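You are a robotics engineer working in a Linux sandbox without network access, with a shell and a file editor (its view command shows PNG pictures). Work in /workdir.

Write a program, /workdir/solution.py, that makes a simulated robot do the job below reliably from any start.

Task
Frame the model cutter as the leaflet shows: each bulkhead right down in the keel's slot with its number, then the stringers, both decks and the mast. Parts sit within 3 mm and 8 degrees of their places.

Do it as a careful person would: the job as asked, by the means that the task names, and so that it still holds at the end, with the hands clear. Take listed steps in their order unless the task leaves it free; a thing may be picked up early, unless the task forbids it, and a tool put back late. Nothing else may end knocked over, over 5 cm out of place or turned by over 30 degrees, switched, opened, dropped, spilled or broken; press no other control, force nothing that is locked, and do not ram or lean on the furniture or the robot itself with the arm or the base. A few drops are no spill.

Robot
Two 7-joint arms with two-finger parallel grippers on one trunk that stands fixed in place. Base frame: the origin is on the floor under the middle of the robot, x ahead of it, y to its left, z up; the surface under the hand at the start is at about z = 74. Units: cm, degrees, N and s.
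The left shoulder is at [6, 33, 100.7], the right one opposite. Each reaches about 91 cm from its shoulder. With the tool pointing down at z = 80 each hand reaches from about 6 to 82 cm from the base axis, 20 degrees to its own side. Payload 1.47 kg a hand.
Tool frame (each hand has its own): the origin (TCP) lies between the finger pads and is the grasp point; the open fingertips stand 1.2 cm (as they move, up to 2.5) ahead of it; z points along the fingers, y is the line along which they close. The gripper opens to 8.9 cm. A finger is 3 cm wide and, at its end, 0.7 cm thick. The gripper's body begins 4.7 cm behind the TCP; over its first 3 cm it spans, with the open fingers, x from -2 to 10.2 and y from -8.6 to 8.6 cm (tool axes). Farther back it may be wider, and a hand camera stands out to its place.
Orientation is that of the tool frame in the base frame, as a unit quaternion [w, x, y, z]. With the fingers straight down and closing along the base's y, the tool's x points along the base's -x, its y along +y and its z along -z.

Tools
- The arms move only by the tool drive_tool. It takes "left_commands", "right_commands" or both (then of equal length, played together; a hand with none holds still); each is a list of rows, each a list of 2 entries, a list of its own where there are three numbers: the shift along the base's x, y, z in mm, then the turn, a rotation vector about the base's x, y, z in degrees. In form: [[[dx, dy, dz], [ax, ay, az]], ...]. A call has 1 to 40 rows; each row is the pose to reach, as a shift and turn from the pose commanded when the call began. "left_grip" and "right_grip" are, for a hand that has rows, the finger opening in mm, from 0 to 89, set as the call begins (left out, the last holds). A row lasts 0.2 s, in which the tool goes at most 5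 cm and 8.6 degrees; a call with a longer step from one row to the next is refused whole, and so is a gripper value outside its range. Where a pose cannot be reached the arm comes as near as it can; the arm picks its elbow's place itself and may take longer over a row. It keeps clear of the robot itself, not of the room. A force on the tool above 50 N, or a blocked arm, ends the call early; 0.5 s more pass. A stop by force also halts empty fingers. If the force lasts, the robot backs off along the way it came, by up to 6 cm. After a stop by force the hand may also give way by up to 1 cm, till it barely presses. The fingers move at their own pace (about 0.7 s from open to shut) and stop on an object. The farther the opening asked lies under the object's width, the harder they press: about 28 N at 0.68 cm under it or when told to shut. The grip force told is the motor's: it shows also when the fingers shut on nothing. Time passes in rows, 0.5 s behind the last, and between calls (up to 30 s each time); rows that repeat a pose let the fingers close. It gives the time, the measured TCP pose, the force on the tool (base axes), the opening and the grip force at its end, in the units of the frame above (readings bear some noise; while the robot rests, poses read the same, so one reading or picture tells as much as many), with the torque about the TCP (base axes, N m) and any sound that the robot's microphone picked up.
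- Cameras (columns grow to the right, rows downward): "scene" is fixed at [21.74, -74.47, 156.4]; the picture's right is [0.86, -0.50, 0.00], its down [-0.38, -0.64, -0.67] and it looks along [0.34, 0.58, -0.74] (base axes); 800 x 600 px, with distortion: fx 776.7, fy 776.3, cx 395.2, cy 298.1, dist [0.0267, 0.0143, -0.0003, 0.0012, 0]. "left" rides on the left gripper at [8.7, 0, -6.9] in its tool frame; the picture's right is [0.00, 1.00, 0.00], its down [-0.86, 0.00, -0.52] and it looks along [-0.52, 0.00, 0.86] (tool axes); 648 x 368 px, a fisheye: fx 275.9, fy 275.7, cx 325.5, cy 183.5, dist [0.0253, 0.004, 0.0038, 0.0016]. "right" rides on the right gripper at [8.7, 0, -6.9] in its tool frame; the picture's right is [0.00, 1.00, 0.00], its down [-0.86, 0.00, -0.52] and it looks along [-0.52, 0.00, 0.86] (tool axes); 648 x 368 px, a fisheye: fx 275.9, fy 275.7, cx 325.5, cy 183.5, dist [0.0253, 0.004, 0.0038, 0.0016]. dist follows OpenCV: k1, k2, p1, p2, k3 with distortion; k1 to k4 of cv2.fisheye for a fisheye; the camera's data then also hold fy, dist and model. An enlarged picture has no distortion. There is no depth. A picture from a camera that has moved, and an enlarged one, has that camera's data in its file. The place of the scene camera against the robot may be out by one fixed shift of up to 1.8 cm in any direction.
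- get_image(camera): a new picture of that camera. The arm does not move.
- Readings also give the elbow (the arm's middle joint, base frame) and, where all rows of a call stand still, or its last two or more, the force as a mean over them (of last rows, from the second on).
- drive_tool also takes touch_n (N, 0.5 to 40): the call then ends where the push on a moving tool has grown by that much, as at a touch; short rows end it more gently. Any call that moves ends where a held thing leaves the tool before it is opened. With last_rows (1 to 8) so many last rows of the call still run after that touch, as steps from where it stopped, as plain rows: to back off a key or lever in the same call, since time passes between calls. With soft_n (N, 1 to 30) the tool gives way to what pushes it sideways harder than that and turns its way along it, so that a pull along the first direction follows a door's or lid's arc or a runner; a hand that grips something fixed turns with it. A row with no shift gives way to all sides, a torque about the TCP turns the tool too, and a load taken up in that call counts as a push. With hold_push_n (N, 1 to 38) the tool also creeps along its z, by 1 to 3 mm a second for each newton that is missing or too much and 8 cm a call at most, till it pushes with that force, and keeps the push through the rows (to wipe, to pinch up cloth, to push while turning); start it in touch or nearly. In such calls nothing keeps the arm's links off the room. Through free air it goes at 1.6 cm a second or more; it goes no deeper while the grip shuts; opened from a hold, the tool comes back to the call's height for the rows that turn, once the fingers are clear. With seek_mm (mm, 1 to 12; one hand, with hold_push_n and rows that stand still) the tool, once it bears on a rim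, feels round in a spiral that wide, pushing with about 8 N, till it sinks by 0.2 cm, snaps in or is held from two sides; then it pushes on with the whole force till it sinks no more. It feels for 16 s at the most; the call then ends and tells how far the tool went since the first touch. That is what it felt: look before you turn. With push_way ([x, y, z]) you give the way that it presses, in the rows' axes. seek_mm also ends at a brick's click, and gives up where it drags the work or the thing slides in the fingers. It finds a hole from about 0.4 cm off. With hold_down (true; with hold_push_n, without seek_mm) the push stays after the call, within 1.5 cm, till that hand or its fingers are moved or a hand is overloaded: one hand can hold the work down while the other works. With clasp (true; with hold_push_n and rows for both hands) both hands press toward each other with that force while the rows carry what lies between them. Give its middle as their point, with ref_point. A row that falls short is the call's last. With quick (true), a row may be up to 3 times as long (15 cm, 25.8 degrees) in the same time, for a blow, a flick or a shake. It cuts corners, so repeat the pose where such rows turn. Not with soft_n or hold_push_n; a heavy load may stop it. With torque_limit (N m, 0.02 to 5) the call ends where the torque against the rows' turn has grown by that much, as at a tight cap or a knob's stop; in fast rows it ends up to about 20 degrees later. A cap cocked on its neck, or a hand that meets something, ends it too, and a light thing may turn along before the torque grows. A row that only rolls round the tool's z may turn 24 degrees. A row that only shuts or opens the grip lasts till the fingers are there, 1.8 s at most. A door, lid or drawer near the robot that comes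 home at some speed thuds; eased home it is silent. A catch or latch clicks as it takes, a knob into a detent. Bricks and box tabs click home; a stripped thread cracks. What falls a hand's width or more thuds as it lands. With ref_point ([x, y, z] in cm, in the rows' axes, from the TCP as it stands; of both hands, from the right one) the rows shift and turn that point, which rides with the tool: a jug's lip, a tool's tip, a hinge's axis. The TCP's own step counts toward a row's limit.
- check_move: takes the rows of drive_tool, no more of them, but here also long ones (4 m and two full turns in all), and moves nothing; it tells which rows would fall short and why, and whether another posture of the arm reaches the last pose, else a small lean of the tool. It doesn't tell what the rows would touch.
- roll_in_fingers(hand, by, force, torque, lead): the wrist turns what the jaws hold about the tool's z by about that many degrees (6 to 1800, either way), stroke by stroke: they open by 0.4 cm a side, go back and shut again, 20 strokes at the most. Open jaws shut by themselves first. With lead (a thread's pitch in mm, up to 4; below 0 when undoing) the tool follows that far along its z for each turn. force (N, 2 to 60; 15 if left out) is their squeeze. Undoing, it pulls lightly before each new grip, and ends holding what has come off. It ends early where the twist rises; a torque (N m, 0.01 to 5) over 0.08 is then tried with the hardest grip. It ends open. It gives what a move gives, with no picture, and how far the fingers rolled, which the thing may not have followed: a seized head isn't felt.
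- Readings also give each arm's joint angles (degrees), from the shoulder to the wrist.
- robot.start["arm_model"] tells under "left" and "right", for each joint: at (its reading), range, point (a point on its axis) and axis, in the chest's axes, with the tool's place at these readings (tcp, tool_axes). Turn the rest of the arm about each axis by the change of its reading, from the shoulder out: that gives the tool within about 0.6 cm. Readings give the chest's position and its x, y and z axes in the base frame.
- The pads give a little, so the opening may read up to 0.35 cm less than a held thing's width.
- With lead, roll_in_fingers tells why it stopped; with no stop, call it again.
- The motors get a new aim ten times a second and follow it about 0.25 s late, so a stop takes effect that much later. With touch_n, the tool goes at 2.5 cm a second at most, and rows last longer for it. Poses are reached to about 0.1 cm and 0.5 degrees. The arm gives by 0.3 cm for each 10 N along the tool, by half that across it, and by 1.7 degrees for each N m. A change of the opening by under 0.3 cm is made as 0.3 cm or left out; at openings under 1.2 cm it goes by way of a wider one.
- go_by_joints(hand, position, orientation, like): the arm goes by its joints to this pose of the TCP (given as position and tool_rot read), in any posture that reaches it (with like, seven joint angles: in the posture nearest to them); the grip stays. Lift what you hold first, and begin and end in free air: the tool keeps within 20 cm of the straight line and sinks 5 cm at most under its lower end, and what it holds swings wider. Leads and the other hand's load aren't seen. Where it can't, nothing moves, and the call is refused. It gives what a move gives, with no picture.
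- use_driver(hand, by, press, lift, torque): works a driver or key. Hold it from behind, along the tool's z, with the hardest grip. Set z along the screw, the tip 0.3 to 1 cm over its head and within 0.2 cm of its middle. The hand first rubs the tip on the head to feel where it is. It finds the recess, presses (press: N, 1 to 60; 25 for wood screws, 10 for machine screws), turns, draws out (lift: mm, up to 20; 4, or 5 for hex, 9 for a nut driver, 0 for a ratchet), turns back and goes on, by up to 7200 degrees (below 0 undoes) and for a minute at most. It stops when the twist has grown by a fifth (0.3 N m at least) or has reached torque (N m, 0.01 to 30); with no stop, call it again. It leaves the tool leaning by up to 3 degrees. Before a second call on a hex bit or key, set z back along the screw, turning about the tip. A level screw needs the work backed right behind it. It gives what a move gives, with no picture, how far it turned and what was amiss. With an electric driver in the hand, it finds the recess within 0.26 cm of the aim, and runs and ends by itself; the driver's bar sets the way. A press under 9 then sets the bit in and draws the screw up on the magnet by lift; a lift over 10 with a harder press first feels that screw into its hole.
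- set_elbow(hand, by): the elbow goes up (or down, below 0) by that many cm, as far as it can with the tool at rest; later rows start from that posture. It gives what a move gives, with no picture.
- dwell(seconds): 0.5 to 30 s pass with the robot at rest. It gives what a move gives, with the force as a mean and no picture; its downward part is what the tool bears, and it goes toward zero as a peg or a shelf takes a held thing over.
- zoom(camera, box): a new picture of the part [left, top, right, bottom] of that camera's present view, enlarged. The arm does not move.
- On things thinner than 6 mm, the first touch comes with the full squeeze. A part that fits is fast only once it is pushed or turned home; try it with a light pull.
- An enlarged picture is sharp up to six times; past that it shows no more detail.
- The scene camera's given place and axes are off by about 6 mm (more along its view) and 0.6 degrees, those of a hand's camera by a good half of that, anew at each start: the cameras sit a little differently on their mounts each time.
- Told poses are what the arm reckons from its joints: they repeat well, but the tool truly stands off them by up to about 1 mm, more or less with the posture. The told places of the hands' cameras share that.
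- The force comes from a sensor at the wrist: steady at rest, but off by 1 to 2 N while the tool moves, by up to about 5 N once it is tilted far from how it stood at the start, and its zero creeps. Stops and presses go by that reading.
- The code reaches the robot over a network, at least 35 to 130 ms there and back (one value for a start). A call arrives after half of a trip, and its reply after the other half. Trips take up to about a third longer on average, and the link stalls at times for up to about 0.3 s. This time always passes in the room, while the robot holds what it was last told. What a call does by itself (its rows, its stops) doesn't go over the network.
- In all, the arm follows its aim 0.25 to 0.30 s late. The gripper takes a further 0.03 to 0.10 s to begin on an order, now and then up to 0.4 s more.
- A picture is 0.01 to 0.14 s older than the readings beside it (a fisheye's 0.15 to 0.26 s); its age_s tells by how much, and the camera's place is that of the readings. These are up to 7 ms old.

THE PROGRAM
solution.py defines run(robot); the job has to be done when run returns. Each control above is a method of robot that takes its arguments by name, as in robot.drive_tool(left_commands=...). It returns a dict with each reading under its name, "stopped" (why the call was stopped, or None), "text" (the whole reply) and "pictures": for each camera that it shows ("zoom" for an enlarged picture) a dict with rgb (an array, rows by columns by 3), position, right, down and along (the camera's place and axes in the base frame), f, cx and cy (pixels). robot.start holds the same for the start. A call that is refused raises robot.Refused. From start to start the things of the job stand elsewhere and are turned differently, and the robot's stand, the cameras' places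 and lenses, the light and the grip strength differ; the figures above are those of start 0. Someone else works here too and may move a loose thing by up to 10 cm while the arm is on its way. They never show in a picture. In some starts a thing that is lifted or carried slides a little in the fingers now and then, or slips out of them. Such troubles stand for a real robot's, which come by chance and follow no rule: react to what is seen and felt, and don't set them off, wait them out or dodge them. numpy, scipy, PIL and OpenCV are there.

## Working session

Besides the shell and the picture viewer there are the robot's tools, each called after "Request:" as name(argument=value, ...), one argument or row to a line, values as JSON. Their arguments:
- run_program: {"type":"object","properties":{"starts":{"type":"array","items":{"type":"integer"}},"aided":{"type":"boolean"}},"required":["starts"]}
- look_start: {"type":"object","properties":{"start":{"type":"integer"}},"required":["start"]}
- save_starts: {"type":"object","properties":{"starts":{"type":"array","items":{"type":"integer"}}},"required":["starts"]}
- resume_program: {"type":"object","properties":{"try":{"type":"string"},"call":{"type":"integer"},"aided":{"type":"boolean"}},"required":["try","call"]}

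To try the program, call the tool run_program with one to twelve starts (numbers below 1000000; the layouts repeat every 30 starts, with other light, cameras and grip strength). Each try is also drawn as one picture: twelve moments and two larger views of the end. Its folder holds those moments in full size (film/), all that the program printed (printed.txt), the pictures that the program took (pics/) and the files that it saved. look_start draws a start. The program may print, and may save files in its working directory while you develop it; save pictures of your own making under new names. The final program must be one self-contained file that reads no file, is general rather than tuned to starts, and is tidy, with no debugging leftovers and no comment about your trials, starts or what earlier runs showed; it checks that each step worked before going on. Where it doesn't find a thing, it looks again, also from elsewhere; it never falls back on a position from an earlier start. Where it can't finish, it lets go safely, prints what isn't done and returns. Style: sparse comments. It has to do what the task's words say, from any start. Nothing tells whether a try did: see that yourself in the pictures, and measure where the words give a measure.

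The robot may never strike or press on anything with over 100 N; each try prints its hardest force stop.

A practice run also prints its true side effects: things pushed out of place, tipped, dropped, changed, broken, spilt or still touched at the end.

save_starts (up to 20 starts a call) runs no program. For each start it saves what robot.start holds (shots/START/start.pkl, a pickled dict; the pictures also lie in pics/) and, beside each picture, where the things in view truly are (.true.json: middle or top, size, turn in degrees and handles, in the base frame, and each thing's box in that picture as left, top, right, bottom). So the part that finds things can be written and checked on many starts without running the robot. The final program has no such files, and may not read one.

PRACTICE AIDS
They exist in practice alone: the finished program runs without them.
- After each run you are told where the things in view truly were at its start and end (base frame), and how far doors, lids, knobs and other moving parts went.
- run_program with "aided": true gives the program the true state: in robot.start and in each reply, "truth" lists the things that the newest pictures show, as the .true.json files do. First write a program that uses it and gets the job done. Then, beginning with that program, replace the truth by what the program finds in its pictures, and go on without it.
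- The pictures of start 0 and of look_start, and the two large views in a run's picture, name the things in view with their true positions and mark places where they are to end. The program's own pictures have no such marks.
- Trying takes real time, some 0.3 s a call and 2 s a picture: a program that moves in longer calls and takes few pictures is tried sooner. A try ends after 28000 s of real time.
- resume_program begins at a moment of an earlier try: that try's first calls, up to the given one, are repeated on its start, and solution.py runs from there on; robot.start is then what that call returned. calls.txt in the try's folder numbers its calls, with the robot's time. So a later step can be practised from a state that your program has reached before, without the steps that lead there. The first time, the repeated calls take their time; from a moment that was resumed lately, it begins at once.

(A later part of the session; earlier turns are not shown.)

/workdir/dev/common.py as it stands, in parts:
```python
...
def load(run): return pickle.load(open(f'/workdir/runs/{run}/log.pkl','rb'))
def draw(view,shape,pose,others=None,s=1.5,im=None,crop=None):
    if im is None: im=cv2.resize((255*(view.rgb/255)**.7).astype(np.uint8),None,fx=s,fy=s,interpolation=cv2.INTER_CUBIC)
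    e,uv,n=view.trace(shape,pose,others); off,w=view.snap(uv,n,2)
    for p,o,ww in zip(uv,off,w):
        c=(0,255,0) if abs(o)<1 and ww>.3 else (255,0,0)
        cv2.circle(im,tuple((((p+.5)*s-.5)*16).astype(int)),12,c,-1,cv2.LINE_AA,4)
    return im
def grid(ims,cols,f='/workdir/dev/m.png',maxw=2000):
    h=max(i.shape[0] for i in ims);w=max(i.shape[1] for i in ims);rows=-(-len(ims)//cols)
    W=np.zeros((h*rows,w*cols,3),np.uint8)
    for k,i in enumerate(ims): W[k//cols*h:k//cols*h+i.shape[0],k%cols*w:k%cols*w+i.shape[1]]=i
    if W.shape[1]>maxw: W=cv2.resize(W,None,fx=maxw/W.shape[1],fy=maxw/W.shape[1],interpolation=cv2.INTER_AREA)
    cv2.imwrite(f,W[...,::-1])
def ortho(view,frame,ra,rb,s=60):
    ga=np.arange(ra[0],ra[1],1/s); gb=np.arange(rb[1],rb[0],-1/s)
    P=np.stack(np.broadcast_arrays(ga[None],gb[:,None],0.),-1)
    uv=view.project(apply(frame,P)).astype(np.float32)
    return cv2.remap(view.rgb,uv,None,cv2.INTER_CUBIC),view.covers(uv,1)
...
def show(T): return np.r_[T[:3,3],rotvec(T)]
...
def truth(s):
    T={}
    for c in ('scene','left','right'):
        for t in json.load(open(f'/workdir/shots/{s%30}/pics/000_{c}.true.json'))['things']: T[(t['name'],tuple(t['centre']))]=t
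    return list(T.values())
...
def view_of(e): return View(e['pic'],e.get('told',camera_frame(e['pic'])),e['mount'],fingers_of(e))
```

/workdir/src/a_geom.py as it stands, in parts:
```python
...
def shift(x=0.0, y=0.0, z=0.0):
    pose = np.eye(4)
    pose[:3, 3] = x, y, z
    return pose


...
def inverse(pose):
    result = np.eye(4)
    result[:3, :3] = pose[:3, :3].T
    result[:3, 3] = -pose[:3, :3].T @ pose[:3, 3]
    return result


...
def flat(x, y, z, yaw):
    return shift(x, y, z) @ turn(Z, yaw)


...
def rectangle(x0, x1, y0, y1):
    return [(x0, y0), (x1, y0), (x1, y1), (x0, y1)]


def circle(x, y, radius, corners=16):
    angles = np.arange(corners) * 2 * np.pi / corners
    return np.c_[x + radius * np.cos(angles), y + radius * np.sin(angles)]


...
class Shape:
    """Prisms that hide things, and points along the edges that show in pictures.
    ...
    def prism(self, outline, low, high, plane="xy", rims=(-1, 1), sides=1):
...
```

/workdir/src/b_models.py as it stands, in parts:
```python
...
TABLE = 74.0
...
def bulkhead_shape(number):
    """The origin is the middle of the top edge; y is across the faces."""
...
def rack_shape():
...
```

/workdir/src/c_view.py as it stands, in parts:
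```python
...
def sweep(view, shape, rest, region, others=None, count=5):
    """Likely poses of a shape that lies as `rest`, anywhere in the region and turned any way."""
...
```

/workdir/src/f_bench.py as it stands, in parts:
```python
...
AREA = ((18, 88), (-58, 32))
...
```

```bash
cd /workdir; cut -c1-130 runs/014_start1/notes.txt | grep -v 'keel \|locate\|grip' | tail -26; echo; cut -c1-130 runs/014_start3/notes.txt | tail -10; echo; cut -c1-130 runs/014_start4/notes.txt | grep -A14 'PLAN bulkhead 5'; echo; tail -5 runs/014_start7/notes.txt|cut -c1-130; tail -3 runs/014_start7/calls.txt; python - <<'E'
import pickle
for s in (3,6):
    L=pickle.load(open(f'/workdir/runs/014_start{s}/log.pkl','rb')); print([e['tag'][:4] for e in L])
E
```

```text
[56] SEATED bulkhead 9 0.99 [-0.01 -0.02  0.    0.   -0.12 -0.26]
[56] PLAN first stringer left 1.5 -96
[62] held first stringer 0.85 [-0.   -0.02 -0.01 -0.   -0.12 -0.02]
[63] held first stringer 0.83 [-0.   -0.01 -0.01  0.01 -0.13 -0.07]
[63]   push [0. 0.] [ 0.08  0.    0.02  0.04 -0.18  0.12] [-0.6  0.5  0. ] stopped in row 15 (left hand): the force on the tool ch
[64] SEATED first stringer 0.77 [ 0.01 -0.   -0.01  0.   -0.11  0.07]
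[64] PLAN second stringer right 0.5 -95
[66] held second stringer 0.96 [-0.1   0.02  0.02  0.   -0.14  0.12]
[67] held second stringer 0.98 [-0.1   0.02 -0.03  0.   -0.12  0.14]
[67]   push [0. 0.] [ 0.01  0.09 -0.01  0.29 -0.1  -0.06] [-0.1  0.   1.1] stopped in row 15 (right hand): the force on the tool c
[68] SEATED second stringer 0.89 [ 0.01  0.01 -0.01 -0.03 -0.15 -0.06]
[68] PLAN fore deck right 0.0 -96
[70] held fore deck 0.98 [ 0.02  0.01 -0.03  0.02  0.05  0.15]
[71] held fore deck 0.98 [ 0.02  0.01 -0.03  0.02  0.09  0.14]
[71]   push [0. 0.] [-0.04  0.04 -0.01 -0.04 -0.02  0.11] [ 0.3 -0.2  0.9] stopped in row 14 (right hand): the force on the tool c
[72] SEATED fore deck 1.0 [-0.04  0.06  0.   -0.07 -0.09  0.19]
[72] PLAN aft deck right 0.0 -95
[74] held aft deck 0.9 [-0.01  0.   -0.01  0.03  0.06  0.04]
[75] held aft deck 0.89 [-0.01  0.01 -0.01  0.01 -0.08  0.03]
[75]   push [0. 0.] [ 0.    0.02  0.01  0.23  0.07 -0.24] [0.1 0.1 0. ] stopped in row 14 (right hand): the force on the tool chan
[76] SEATED aft deck 0.99 [-0.    0.05  0.02 -0.04 -0.19 -0.24]
[76] PLAN mast right 0.0 175
[78] held mast 0.82 [-0.    0.   -0.02  0.01  0.07  0.  ]
[79] held mast 0.86 [-0.   -0.   -0.02 -0.03 -0.09  0.  ]
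[79]   push [0. 0.] [ 0.01  0.05  0.04  0.22 -0.08 -0.01] [1.2 0.5 0.9] stopped in row 22 (right hand): the force on the tool chan
[80] SEATED mast 0.94 [ 0.1   0.01 -0.    0.08 -0.06  0.  ]

[15] keel [ 63.7  -22.13  74.     0.     0.   -89.66]
[15] rack [ 42.76 -18.52  74.     0.     0.   -78.56]
[15] first stringer [  56.    -49.47   74.     -0.     -0.   -160.45]
[15] second stringer [ 72.67   6.54  74.     0.     0.   164.51]
[15] fore deck [ 49.14   7.36  74.     0.     0.   110.78]
[15] aft deck [ 40.61 -46.16  74.     0.     0.   175.92]
[15] mast [ 51.23 -36.19  74.8    0.     0.   -78.56]
[15] PLAN bulkhead 1 right 0.0 -180
[16] locate bulkhead 1 0.65 [-0.03  0.02  0.01 -0.   -0.06 -0.3 ]

[43] PLAN bulkhead 5 right 1.5 -177
[44] locate bulkhead 5 0.79 [-0.03 -0.04  0.    0.1  -0.06  0.16]
[44] grip None 0.52 [-0.04  0.01  0.01  0.09  0.22 -0.21] [-0.4 -0.2  0.1]
[45] held bulkhead 5 0.57 [ 0.11 -0.01  1.84  0.04  0.25 -0.06]
[45]   keel 0.9 [-0.   -0.03  0.    0.02  0.   -0.01]
[46] held bulkhead 5 0.55 [ 0.11 -0.01  1.87  0.02  0.09 -0.08]
[46]   keel 0.9 [ 0.02  0.    0.01 -0.01 -0.01 -0.01]
[46]   push [0. 0.] [ 0.09  0.02  1.98  0.1  -0.23  0.06] [-0.1 -0.4  0. ] stopped in row 27 (right hand): the force on the tool c
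[47] held bulkhead 5 0.47 [ 0.05 -0.02  1.99  0.08 -0.01 -0.09]
[47]   keel 0.84 [-0.    0.02 -0.03 -0.01  0.01  0.03]
[47]   push [0. 0.] [-0.04 -0.    1.93 -0.08  0.01  0.04] [-0.3 -0.1  0.1] stopped in row 8 (right hand): the force on the tool ch
[48] held bulkhead 5 0.45 [ 0.1  -0.01  1.87  0.1   0.05 -0.08]
[48]   keel 0.88 [ 0.    0.    0.01 -0.   -0.    0.01]
[48]   push [0.14 0.  ] [ 0.14 -0.02  2.02 -0.1   0.07  0.02] [0.2 0.  0.3] stopped in row 8 (right hand): the force on the tool c
[49] held bulkhead 5 0.49 [ 0.04 -0.02  2.    0.01  0.05 -0.1 ]

[30]   keel 0.94 [ 0.02 -0.05 -0.05 -0.06 -0.06 -0.  ]
[31] SEATED bulkhead 2 0.88 [-0.01  0.01  0.01  0.07  0.07 -0.03]
[31] PLAN bulkhead 3 right 0.0 179
[32] locate bulkhead 3 0.84 [ 0.03 -0.04  0.01  0.09  0.04  0.03]
[32] grip None 0.52 [ 0.05  0.   -0.07 -0.09 -0.12  0.18] [-0.2  0.   0.5]
109 188.8 s get_image
110 188.9 s get_image
111 189.0 s get_image
['hunt', 'cali', 'cali', 'cali', 'cali', 'hunt', 'read', 'read', 'read', 'hunt', 'spot', 'spot', 'hunt', 'spot', 'hunt', 'spot', 'loca', 'run', 'run', 'scen']
['hunt', 'cali', 'cali', 'cali', 'cali', 'hunt', 'read', 'read', 'read', 'hunt', 'read', 'read', 'read', 'hunt', 'read', 'read', 'read', 'run', 'run', 'scen']
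```

```bash
cd /workdir && python - <<'E'
exec(open('/workdir/dev/common.py').read())
ims=[]
for r,i,ov in (('014_start3',16,1),('014_start4',46,1),('014_start6',6,0),('014_start6',8,0),('014_start7',-3,0),('014_start7',-1,0)):
    e=load(r)[i]; im=(255*(e['pic']['rgb']/255)**.7).astype(np.uint8)
    if ov: im=draw(view_of(e),bulkhead_shape(int(e['name'][-1])),e['part'],s=1,im=im)
    ims.append(im[:648,:648])
grid(ims,3)
E
```

```text
(no output)
```

View /workdir/dev/m.png

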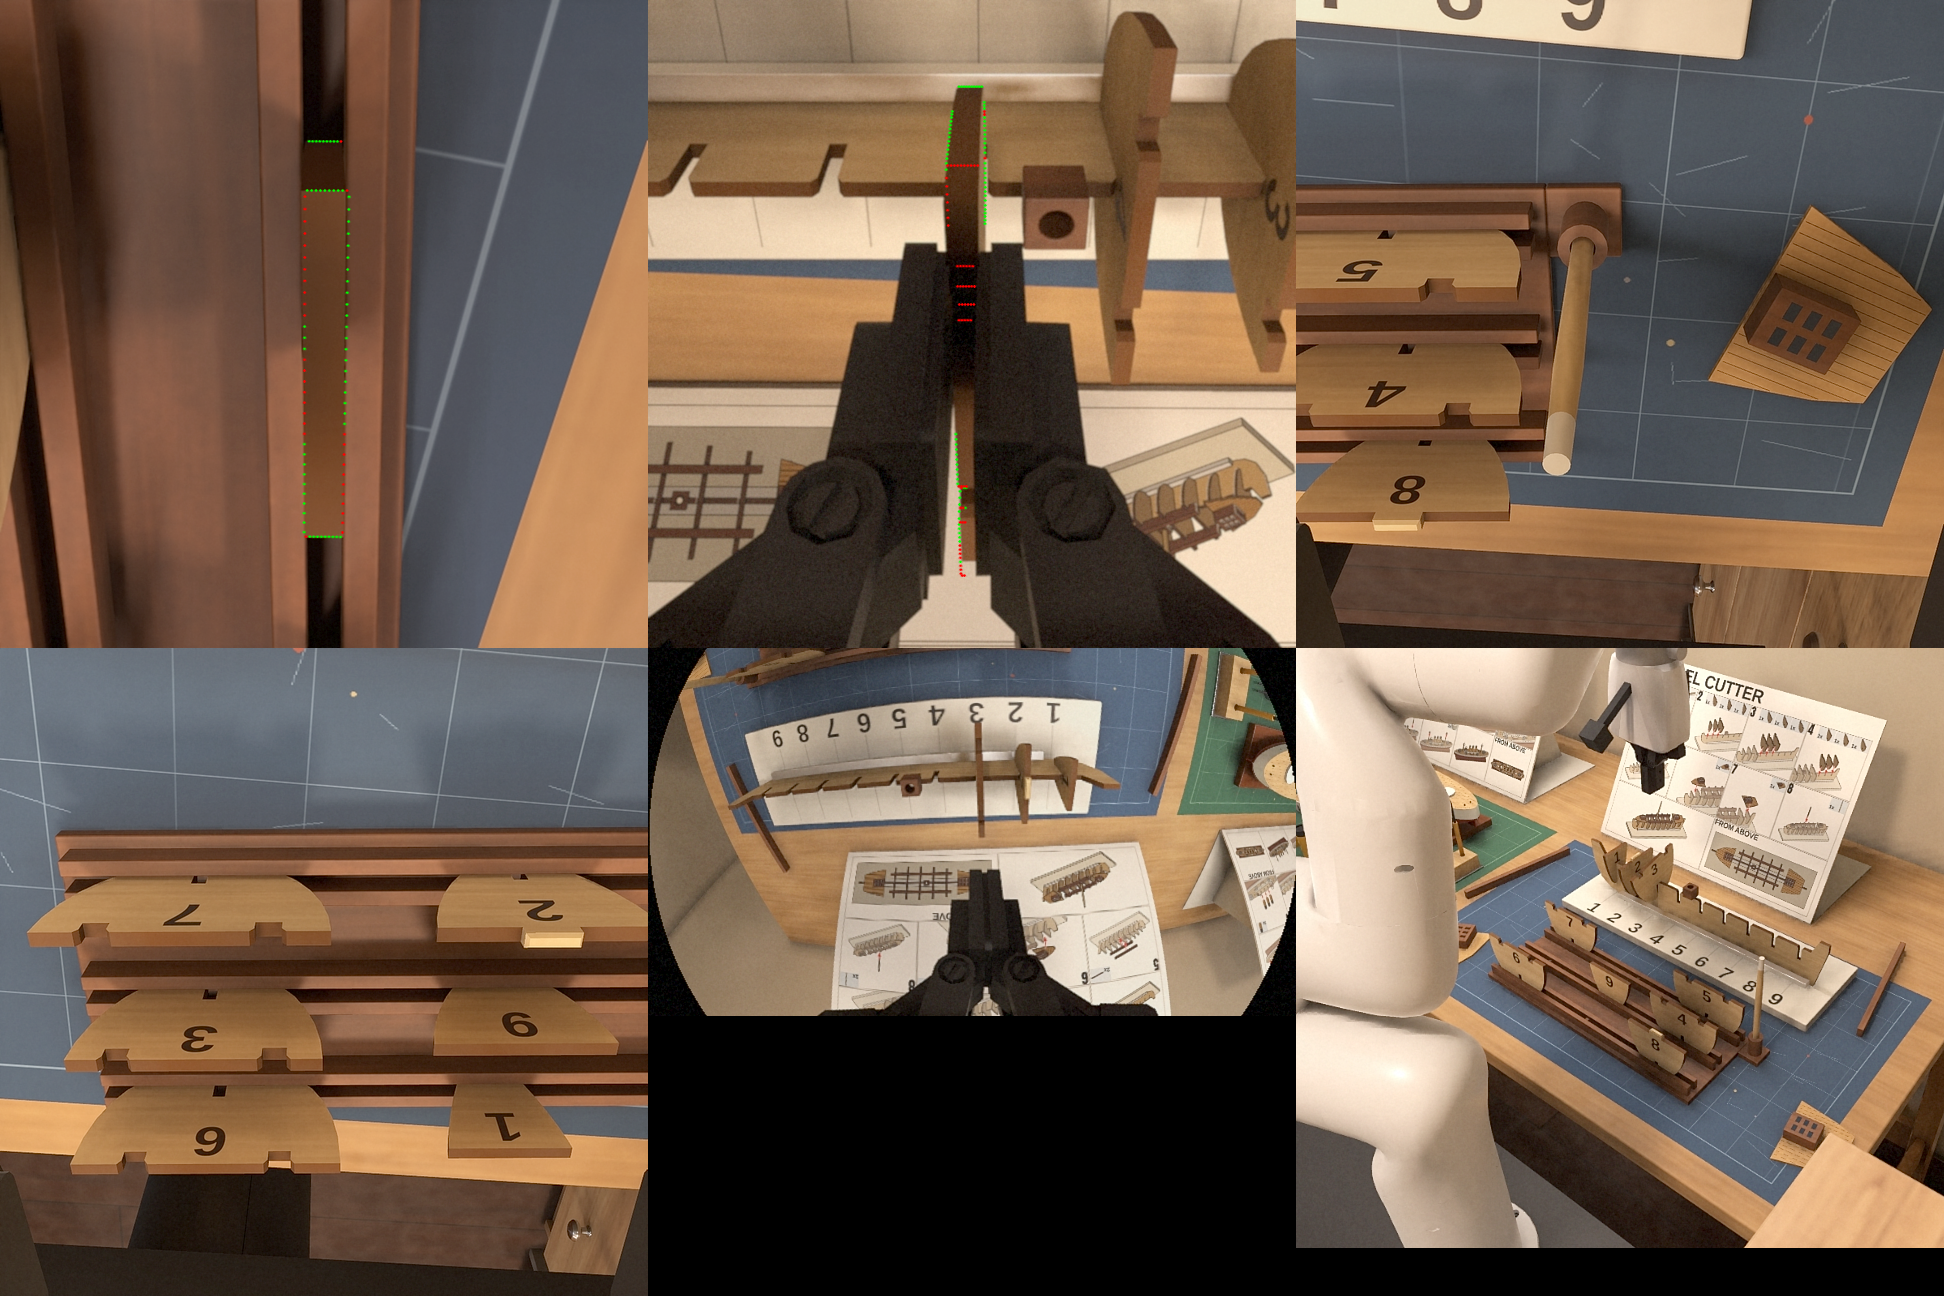

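```bash
cd /workdir && cat > dev/t.py <<'E'
exec(open('/workdir/dev/common.py').read())
def true_rack(s):
    T=truth(s); b=[t for t in T if t['name']=='number nine bulkhead'] ; 
    P={t['name']:t for t in T}
    for n,(x,y) in (('number nine bulkhead',(0,0)),('number three bulkhead',(-11.8,0)),('number four bulkhead',(11.8,0)),('number two bulkhead',(0,4.8))):
        if n in P: return flat(*P[n]['centre'][:2],74,P[n]['yaw'])@shift(-x,-y)
def rs(spacing,least):
    shape = Shape(spacing,least, mahogany=True)
    shape.prism(rectangle(-17.48, 17.48, -6.03, 6.03), 0, 0.74, rims=(1,), sides=0)
    shape.prism(rectangle(17.5, 20.4, 3.4, 6.2), 0, 0.74, rims=(1,), sides=0)
    shape.least=least//3 or 1
    for row, side in itertools.product((-4.8, 0, 4.8), (-1, 1)):
        shape.prism(rectangle(-16.95, 16.95, row + 0.35 * side, row + 0.9 * side), 0.7, 2.56, rims=(1,), sides=0)
    shape.least=1
    return shape.prism(circle(19, 4.8, 0.9), 0.7, 3.4, rims=(1,))
ims=[]
for r in sorted(glob.glob('runs/01[34]_*')):
    s=int(r.split('start')[1]); L=load(r[5:]); R=true_rack(s)
    i=[k for k,e in enumerate(L) if e['tag']=='read_rack'][0]
    while L[i]['tag']!='hunt': i-=1
    v=view_of(L[i]); sh=rack_shape()
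    c=sweep(v,sh,shift(z=TABLE),AREA)
    print(s,[(round(sc,2),*show(inverse(R)@p)[[0,1,5]].round(0).tolist()) for sc,p in c[:3]])
    if s in(6,16,0,4): ims.append(draw(v,sh,R,s=1.5))
grid(ims,2)
E
python dev/t.py | sed 's/np.float32//g'
```

```text
16 [((0.66), -0.0, 0.0, -1.0), ((0.58), 8.0, 0.0, 180.0), ((0.57), -46.0, 4.0, -178.0)]
24 [((0.65), -0.0, 1.0, 0.0), ((0.55), 6.0, 1.0, 178.0), ((0.44), -30.0, 4.0, 97.0)]
0 [((0.67), -1.0, 0.0, 0.0), ((0.55), 9.0, 0.0, -180.0), ((0.47), -30.0, 5.0, 97.0)]
1 [((0.68), -1.0, 0.0, -0.0), ((0.62), 4.0, 1.0, 180.0), ((0.53), -47.0, 1.0, 180.0)]
2 [((0.69), -0.0, 1.0, 1.0), ((0.61), -45.0, -6.0, -168.0), ((0.61), 6.0, 1.0, -179.0)]
3 [((0.64), 1.0, 1.0, -0.0), ((0.64), -49.0, 12.0, 169.0), ((0.59), 3.0, 1.0, 180.0)]
4 [((0.66), -0.0, 1.0, -1.0), ((0.58), -46.0, 8.0, 177.0), ((0.57), 4.0, 1.0, 179.0)]
5 [((0.63), 2.0, 1.0, -0.0), ((0.54), 3.0, 1.0, -180.0), ((0.5), -36.0, -3.0, -178.0)]
6 [((0.69), 0.0, 1.0, -1.0), ((0.61), 7.0, 0.0, -179.0), ((0.54), -44.0, 7.0, 175.0)]
7 [((0.67), 1.0, 0.0, 1.0), ((0.67), -52.0, 1.0, -179.0), ((0.6), -1.0, 0.0, -177.0)]
```

View /workdir/dev/m.png

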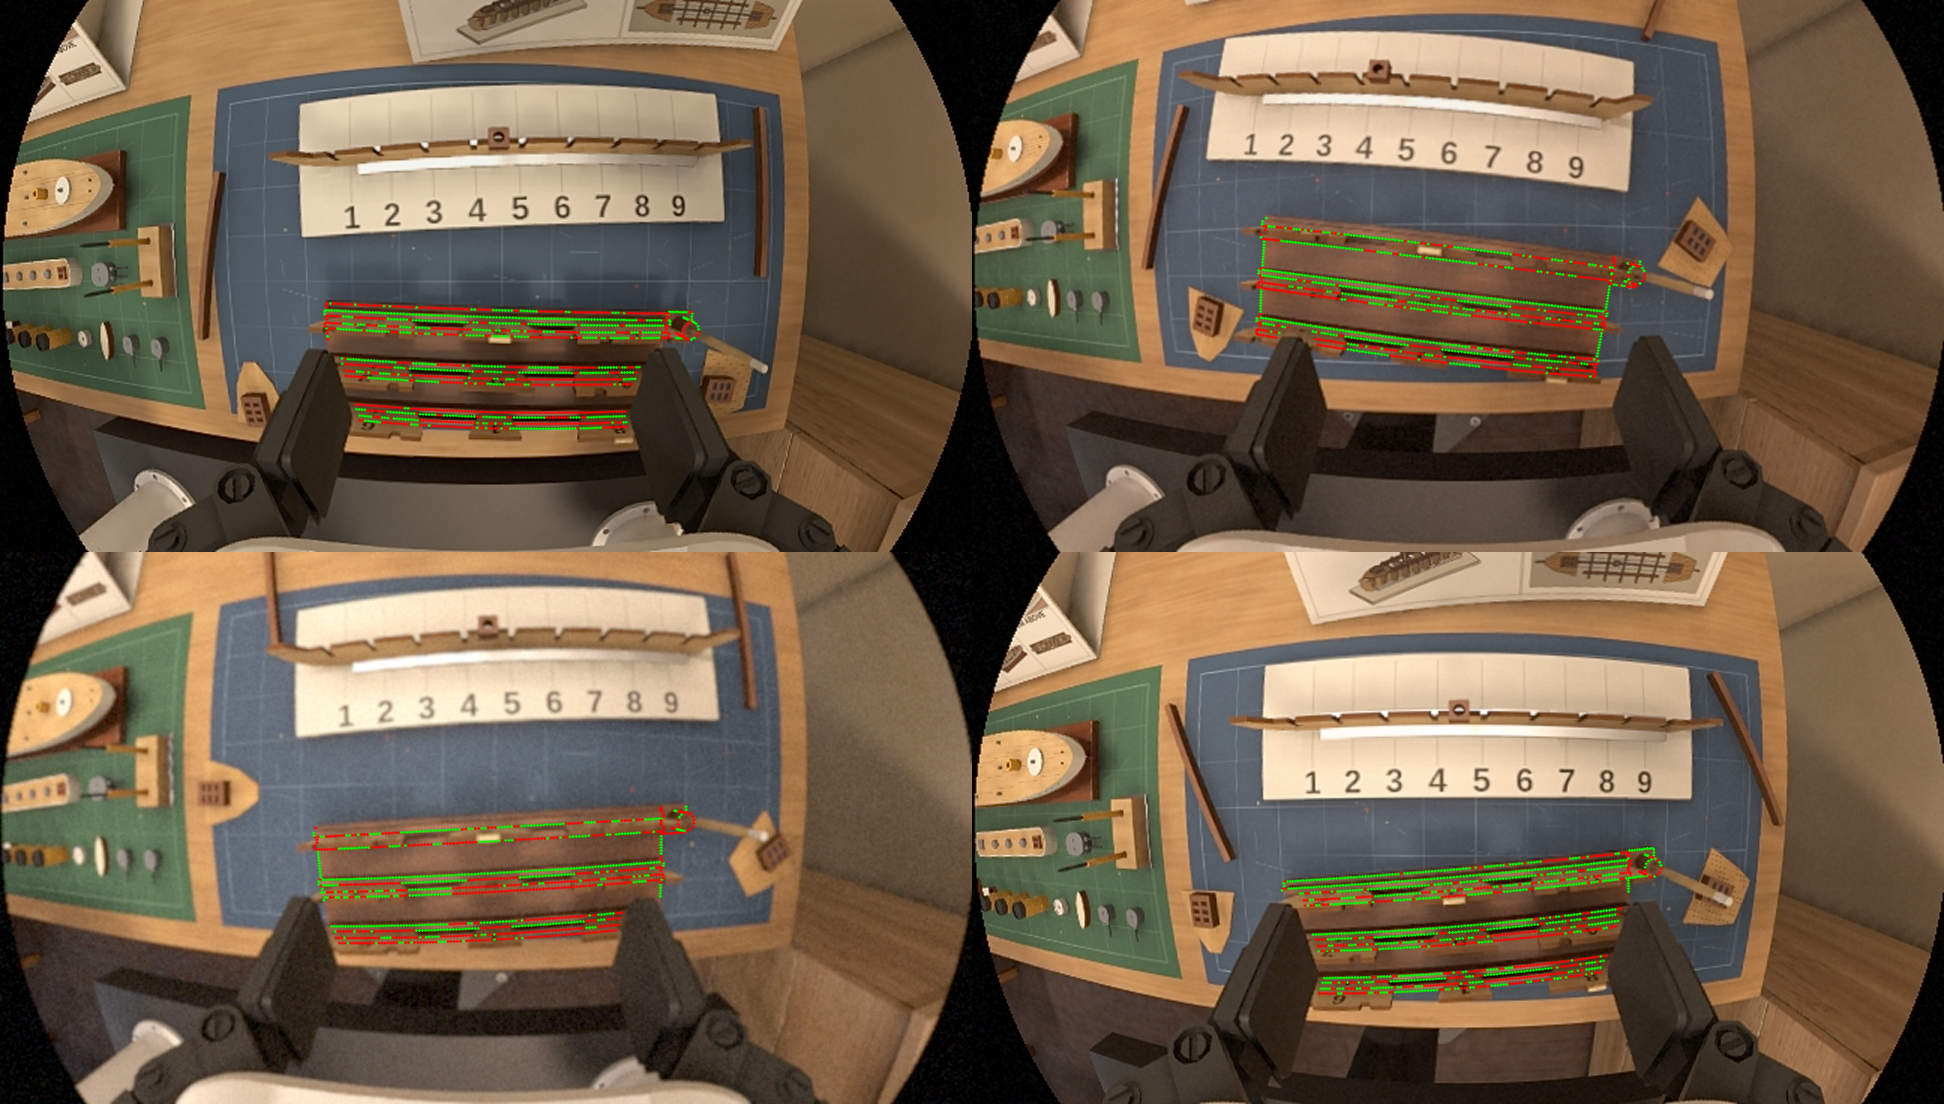

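```bash
cd /workdir && wc -l src/*.py dev/*.py && cat src/a_geom.py src/b_models.py
```

```text
  221 src/a_geom.py
  105 src/b_models.py
  258 src/c_view.py
  167 src/d_arm.py
   84 src/e_things.py
  210 src/f_bench.py
  135 src/g_build.py
   81 dev/common.py
   25 dev/e1.py
   37 dev/e2.py
   49 dev/e3.py
   12 dev/e4.py
   11 dev/e5.py
   14 dev/e6.py
   30 dev/e7.py
   11 dev/lg.py
   68 dev/lib0.py
   10 dev/mont.py
   15 dev/old_keel.py
   18 dev/rec.py
   19 dev/rect.py
   12 dev/sv.py
   25 dev/t.py
   19 dev/tab.py
 1636 total
"""Frames the model cutter: nine bulkheads, two stringers, both decks and the mast.

Every part has an edge model that is fitted to the hand cameras' pictures. Units: cm, degrees, N.
"""
import collections
import itertools

import cv2
import numpy as np
from scipy.optimize import least_squares, linear_sum_assignment
from scipy.spatial.transform import Rotation

X, Y, Z = np.eye(3)


# ---------------------------------------------------------------- rigid motions

def first_item(pair):
    return pair[0]


def vec(*values):
    return np.array(values, float)


def unit(v):
    return v / (np.linalg.norm(v, axis=-1, keepdims=True) + 1e-12)


def shift(x=0.0, y=0.0, z=0.0):
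    pose = np.eye(4)
    pose[:3, 3] = x, y, z
    return pose


def turn(axis, degrees=1.0):
    pose = np.eye(4)
    pose[:3, :3] = cv2.Rodrigues(np.radians(degrees) * np.asarray(axis, float))[0]
    return pose


def twist(x):
    """Shift x[:3] and rotation vector x[3:], in degrees, as a pose."""
    pose = turn(x[3:6])
    pose[:3, 3] = x[:3]
    return pose


def frame_of(origin, axes):
    pose = shift(*origin)
    pose[:3, :3] = Rotation.from_matrix(np.array(axes, float).T).as_matrix()
    return pose


def turned(pose, rotation):
    """The pose turned about its own origin by a rotation given in the base's axes."""
    result = pose.copy()
    result[:3, :3] = rotation[:3, :3] @ pose[:3, :3]
    return result


def inverse(pose):
    result = np.eye(4)
    result[:3, :3] = pose[:3, :3].T
    result[:3, 3] = -pose[:3, :3].T @ pose[:3, 3]
    return result


def apply(pose, points):
    return np.asarray(points, float) @ pose[:3, :3].T + pose[:3, 3]


def rotvec(pose):
    return np.degrees(Rotation.from_matrix(pose[:3, :3]).as_rotvec())


def flat(x, y, z, yaw):
    return shift(x, y, z) @ turn(Z, yaw)


def heading(direction):
    return float(np.degrees(np.arctan2(direction[1], direction[0])))


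def wrap(degrees):
    return (degrees + 180) % 360 - 180


def overlay(points, targets):
    """The level motion that lays points of the plane onto their targets."""
    a, b = (np.array(group) @ (1, 1j) for group in (points, targets))
    spin = np.exp(1j * np.angle(np.vdot(a - a.mean(), b - b.mean())))
    move = b.mean() - spin * a.mean()
    return flat(move.real, move.imag, 0, np.degrees(np.angle(spin)))


def gap(a, b):
    """Distance and angle between two poses."""
    return np.linalg.norm(a[:3, 3] - b[:3, 3]), np.linalg.norm(rotvec(inverse(a) @ b))


# ---------------------------------------------------------------- edge models

PLANES = {"xy": np.eye(4), "xz": turn(X, 90), "yz": turn(Z, 90) @ turn(X, 90)}


def rectangle(x0, x1, y0, y1):
    return [(x0, y0), (x1, y0), (x1, y1), (x0, y1)]


def circle(x, y, radius, corners=16):
    angles = np.arange(corners) * 2 * np.pi / corners
    return np.c_[x + radius * np.cos(angles), y + radius * np.sin(angles)]


def mirrored(half):
    return list(half) + [(-x, y) for x, y in reversed(list(half))]


def anticlockwise(outline):
    a = np.array(outline, float)
    b = np.roll(a, -1, axis=0)
    return a if np.sum(a[:, 0] * b[:, 1] - a[:, 1] * b[:, 0]) > 0 else a[::-1]


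class Shape:
    """Prisms that hide things, and points along the edges that show in pictures.

    A row of `edges` holds a point, the edge's direction and the normals of its two faces.
    """

    def __init__(self, spacing=0.2, least=1, mahogany=False):
        self.spacing, self.least, self.mahogany = spacing, least, mahogany
        self.edges = np.zeros((0, 4, 3))
        self.solids = []

    def _edge(self, a, b, first, second, weight=1):
        count = max(self.least, round(weight * np.linalg.norm(b - a) / self.spacing))
        rows = np.empty((count, 4, 3))
        rows[:, 0] = a + (np.arange(count)[:, None] + 0.5) / count * (b - a)
        rows[:, 1:] = unit(b - a), first, second
        return rows

    def _take(self, rows, pose):
        rows = rows @ pose[:3, :3].T
        rows[:, 0] += pose[:3, 3]
        self.edges = np.concatenate([self.edges, rows])

    def prism(self, outline, low, high, plane="xy", rims=(-1, 1), sides=1):
        outline = anticlockwise(outline)
        self.solids.append((PLANES[plane], outline, low, high))
        a = np.c_[outline, np.zeros(len(outline))]
        b = np.roll(a, -1, axis=0)
        out = np.cross(unit(b - a), Z)
        rows = [np.zeros((0, 4, 3))]
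        for k in range(len(a)):
            for side in rims:
                level = Z * (high if side > 0 else low)
                rows.append(self._edge(a[k] + level, b[k] + level, side * Z, out[k]))
            if sides:
                rows.append(self._edge(a[k] + Z * low, a[k] + Z * high, out[k - 1], out[k], sides))
        self._take(np.concatenate(rows), PLANES[plane])
        return self

    def block(self, outline, low, high, plane="xy"):
        return self.prism(outline, low, high, plane, rims=(), sides=0)

    def mark(self, outline, pose):
        """An outline drawn on the face whose frame is `pose`."""
        a = np.c_[outline, np.zeros(len(outline))]
        self._take(np.concatenate([self._edge(p, q, Z, Z) for p, q in zip(a, np.roll(a, -1, axis=0))]), pose)
        return self

    def add(self, other, pose=np.eye(4), edges=True):
        self.solids += [(pose @ frame, outline, low, high) for frame, outline, low, high in other.solids]
        if edges:
            self._take(other.edges, pose)
        return self

    def corners(self):
        return np.concatenate([apply(frame, np.c_[outline, np.full(len(outline), level)])
                               for frame, outline, low, high in self.solids for level in (low, high)])

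    def hides(self, points, eye):
        """Which points cannot be seen from the eye."""
        hidden = np.zeros(len(points), bool)
        for frame, outline, low, high in self.solids:
            back = inverse(frame)
            start = apply(back, points)
            ray = apply(back, eye) - start + 1e-9
            t0 = (np.r_[outline.min(0), low] - start) / ray
            t1 = (np.r_[outline.max(0), high] - start) / ray
            enter = np.maximum(np.minimum(t0, t1).max(1), 0)
            leave = np.minimum(np.maximum(t0, t1).min(1), 1)
            near = np.flatnonzero((enter < leave) & ~hidden)
            if not len(near):
                continue
            a = (start[near] + (enter[near, None] + 1e-6) * ray[near])[:, None, :2]
            d = ((leave - enter)[near, None] * ray[near])[:, None, :2]
            side, to = np.roll(outline, -1, axis=0) - outline, outline - a
            det = d[..., 0] * side[:, 1] - d[..., 1] * side[:, 0] + 1e-15
            along = (to[..., 0] * side[:, 1] - to[..., 1] * side[:, 0]) / det
            across = (to[..., 0] * d[..., 1] - to[..., 1] * d[..., 0]) / det
            crossed = (across >= 0) & (across < 1) & (along > 0)
            hidden[near] = (crossed.sum(1) % 2 == 1) | (crossed & (along < 1)).any(1)
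        return hidden

    def seen(self, eye):
        """The rows of `edges` that show from the eye."""
        edges = self.edges
        ray = unit(eye - edges[:, 0])
        first, second = (ray * edges[:, 2]).sum(1), (ray * edges[:, 3]).sum(1)
        bend = (edges[:, 2] * edges[:, 3]).sum(1)
        rim = first * second <= 0
        crease = (np.minimum(first, second) > 0.13) & ((bend < 0.85) | (bend > 0.99999))
        edges = edges[(rim | crease) & (np.abs((ray * edges[:, 1]).sum(1)) < 0.95)]
        return edges[~self.hides(lifted(edges), eye)]


def lifted(edges):
    return edges[:, 0] + 0.01 * (edges[:, 2] + edges[:, 3])


# ---------------------------------------------------------------- the kit

TABLE = 74.0
DECK_LEVEL = 9.2

# Number: width, height and fullness of the section.
BULKHEADS = {1: (4.8, 5.6, 1.3), 2: (7.2, 6.1, 1.55), 3: (9.0, 6.4, 1.9), 4: (10.0, 6.4, 2.3), 5: (10.6, 6.4, 2.5),
             6: (10.3, 6.4, 2.3), 7: (9.6, 6.3, 1.95), 8: (8.4, 6.0, 1.7), 9: (6.6, 5.5, 1.5)}

# Outlines of the numbers on the keel's board, in tenths of a millimetre.
DIGITS = {
    1: "-16,101 -68,69 -74,29 -25,67 -16,63 -17,-77 -21,-84 -71,-81 -71,-111 70,-111 72,-106 75,-81 26,-84 23,-78 "
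       "24,103",
    2: "-37,97 -61,78 -70,57 -77,44 -35,43 -21,69 5,72 23,63 29,39 19,18 -62,-59 -74,-83 -77,-111 68,-111 71,-106 "
       "73,-77 -16,-79 -32,-76 -14,-57 42,-10 59,10 67,31 66,64 52,86 30,98 -1,103",
    3: "-15,104 -47,95 -65,77 -76,53 -70,49 -36,47 -27,67 -10,74 7,73 19,65 26,48 22,26 6,15 -25,14 -25,-21 -17,-17 "
       "10,-20 25,-30 31,-45 28,-65 14,-78 -7,-81 -27,-74 -41,-49 -65,-52 -86,-48 -65,-87 -47,-102 -22,-110 11,-111 "
       "47,-101 69,-73 69,-33 51,-11 23,-3 60,21 66,55 58,79 40,95 17,103",
    4: "16,65 16,46 16,-36 11,-38 -54,-39 -48,-33 | 12,102 6,99 -82,-36 -83,-60 -78,-67 13,-66 17,-71 15,-110 "
       "21,-110 56,-113 52,-64 85,-70 83,-36 54,-40 54,98 49,102",
    5: "-62,102 -69,-17 -32,-15 -12,0 15,-1 33,-20 35,-50 26,-71 5,-81 -23,-76 -36,-54 -80,-56 -68,-77 -54,-96 "
       "-29,-109 9,-111 40,-103 61,-86 74,-62 75,-17 61,11 36,28 -2,32 -31,13 -26,69 -21,74 63,73 63,78 67,102",
    6: "-4,-3 21,-9 33,-34 29,-63 17,-76 5,-80 -10,-79 -25,-68 -33,-41 -28,-15 | 11,103 -26,98 -53,77 -69,41 -74,-3 "
       "-71,-45 -59,-79 -37,-102 -8,-111 24,-109 47,-98 63,-79 72,-48 68,-11 47,15 21,24 -8,23 -36,2 -38,11 -28,52 "
       "-12,70 13,71 30,52 69,55 57,76 42,93",
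    7: "64,102 -62,102 -75,107 -72,74 -73,69 13,69 35,72 -27,-31 -44,-107 -39,-111 -5,-111 0,-107 4,-70 21,-15 70,69 "
       "72,104",
    8: "-11,-13 16,-15 32,-31 32,-66 16,-84 -16,-84 -32,-68 -35,-37 -26,-22 | -16,75 10,76 27,63 28,28 12,13 -13,14 "
       "-28,28 -29,59 | -14,103 -49,91 -67,69 -70,43 -63,21 -36,0 -64,-18 -74,-40 -74,-64 -66,-84 -49,-100 -20,-110 "
       "20,-110 53,-98 72,-72 72,-32 56,-10 33,-3 65,25 68,59 56,83 33,99",
    9: "-6,72 17,67 32,37 27,5 2,-8 -21,-2 -33,20 -32,51 -21,66 | -15,102 -43,93 -62,76 -72,53 -72,10 -56,-20 "
       "-30,-35 7,-34 40,-6 29,-51 21,-69 4,-80 -20,-79 -34,-58 -70,-62 -65,-77 -47,-101 -21,-110 8,-111 38,-100 "
       "61,-70 71,-28 70,32 61,64 46,87 21,100",
}


def slot_of(number):
    return 4.0 * number - 20


def cut(middle, width, mouth, floor):
    """A chamfered slot in an outline that runs to the right."""
    left, right, throat = middle - width / 2, middle + width / 2, mouth - 0.225
    return [(left - 0.15, mouth), (left, throat), (left, floor), (right, floor), (right, throat), (right + 0.15, mouth)]


def keel_shape():
    """x runs from the bow to the stern; the origin is under the middle of the board."""
    bow = [(-15.5, 1.6), (-17.25, 2.0), (-19.0, 3.2), (-20.2, 5.6), (-20.7, 9.2), (-19.0, 9.2), (-17.6, 7.0)]
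    slots = [corner for number in BULKHEADS for corner in cut(slot_of(number), 0.536, 7.0, 5.0)]
    stern = [(17.6, 7.0), (18.6, 9.2), (20.0, 9.2), (20.0, 8.0), (18.5, 1.6)]
    shape = Shape().prism(bow + slots + stern, -0.25, 0.25, "xz")
    shape.prism(rectangle(-21.5, 21.5, -6.79, 6.79), 0, 1.48, rims=(1,), sides=0)
    shape.block(rectangle(-15.2, 18.2, -1.2, 1.2), 1.4, 2.4)
    shape.prism(rectangle(-2.8, -1.2, -0.8, 0.8), 7.0, 8.6).mark(circle(-2, 0, 0.45), shift(z=8.6))
    for number, text in DIGITS.items():
        for loop in text.split("|"):
            outline = np.array([pair.split(",") for pair in loop.split()], float) / 100
            shape.mark(outline, shift(slot_of(number), -5.2, 1.62))
    return shape


def bulkhead_shape(number):
    """The origin is the middle of the top edge; y is across the faces."""
    width, height, fullness = BULKHEADS[number]
    angles = np.linspace(0, np.pi / 2, 9)
    side = zip(0.8 + (width / 2 - 0.8) * np.cos(angles) ** (2 / fullness), -height * np.sin(angles) ** (2 / fullness))
    notch = cut(2.8, 0.87, 0, -0.7) if 3 <= number <= 7 else []
    slot = [(0.418, -height), (0.268, 0.225 - height), (0.268, -4.2)]
    shape = Shape(0.15).prism(mirrored(notch + list(side) + slot), -0.25, 0.25, "xz", sides=3)
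    if number in (2, 8):
        shape.prism(rectangle(-0.9, 0.9, -0.25, 0.25), 0, 0.4, rims=())
        shape.mark(rectangle(-0.8, 0.8, -0.15, 0.15), shift(z=0.6))
    return shape


def rack_shape():
    shape = Shape(0.3, mahogany=True)
    shape.prism(rectangle(-17.48, 17.48, -6.03, 6.03), 0, 0.74, rims=(1,), sides=0)
    for row, side in itertools.product((-4.8, 0, 4.8), (-1, 1)):
        shape.prism(rectangle(-16.95, 16.95, row + 0.35 * side, row + 0.9 * side), 0.7, 2.56, rims=(1,), sides=0)
    shape.prism(rectangle(17.5, 20.4, 3.4, 6.2), 0, 0.74, rims=(1,), sides=0)
    return shape.prism(circle(19, 4.8, 0.9), 0.7, 3.4, rims=(1,))


def stringer_shape():
    return Shape(0.35, 10, mahogany=True).prism(rectangle(-9.5, 9.5, -0.4, 0.4), 0, 1.4)


def deck_shape(half_outline, house):
    """x points to the stern; the origin is in the underside."""
    outline = half_outline + [(x, -y) for x, y in reversed(half_outline)]
    shape = Shape(0.15).prism(outline, 0, 0.3, rims=(1,), sides=0)
    shape.prism(rectangle(house - 1.85, house + 1.85, -1.4, 1.4), 0.3, 1.8)
    for x, y in itertools.product(house + vec(-0.925, 0, 0.925), (-0.6, 0.6)):
        shape.mark(rectangle(x - 0.25, x + 0.25, y - 0.4, y + 0.4), shift(z=1.82))
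    return shape


def mast_shape():
    """The origin is the middle of the foot."""
    shape = Shape(0.3).prism(circle(0, 0, 0.4, 24), 0, 11.6, rims=(-1,))
    return shape.block(circle(0, 0, 0.35), 11.6, 13).prism(circle(0, 0, 0.31, 24), 13, 15, rims=(1,))
```

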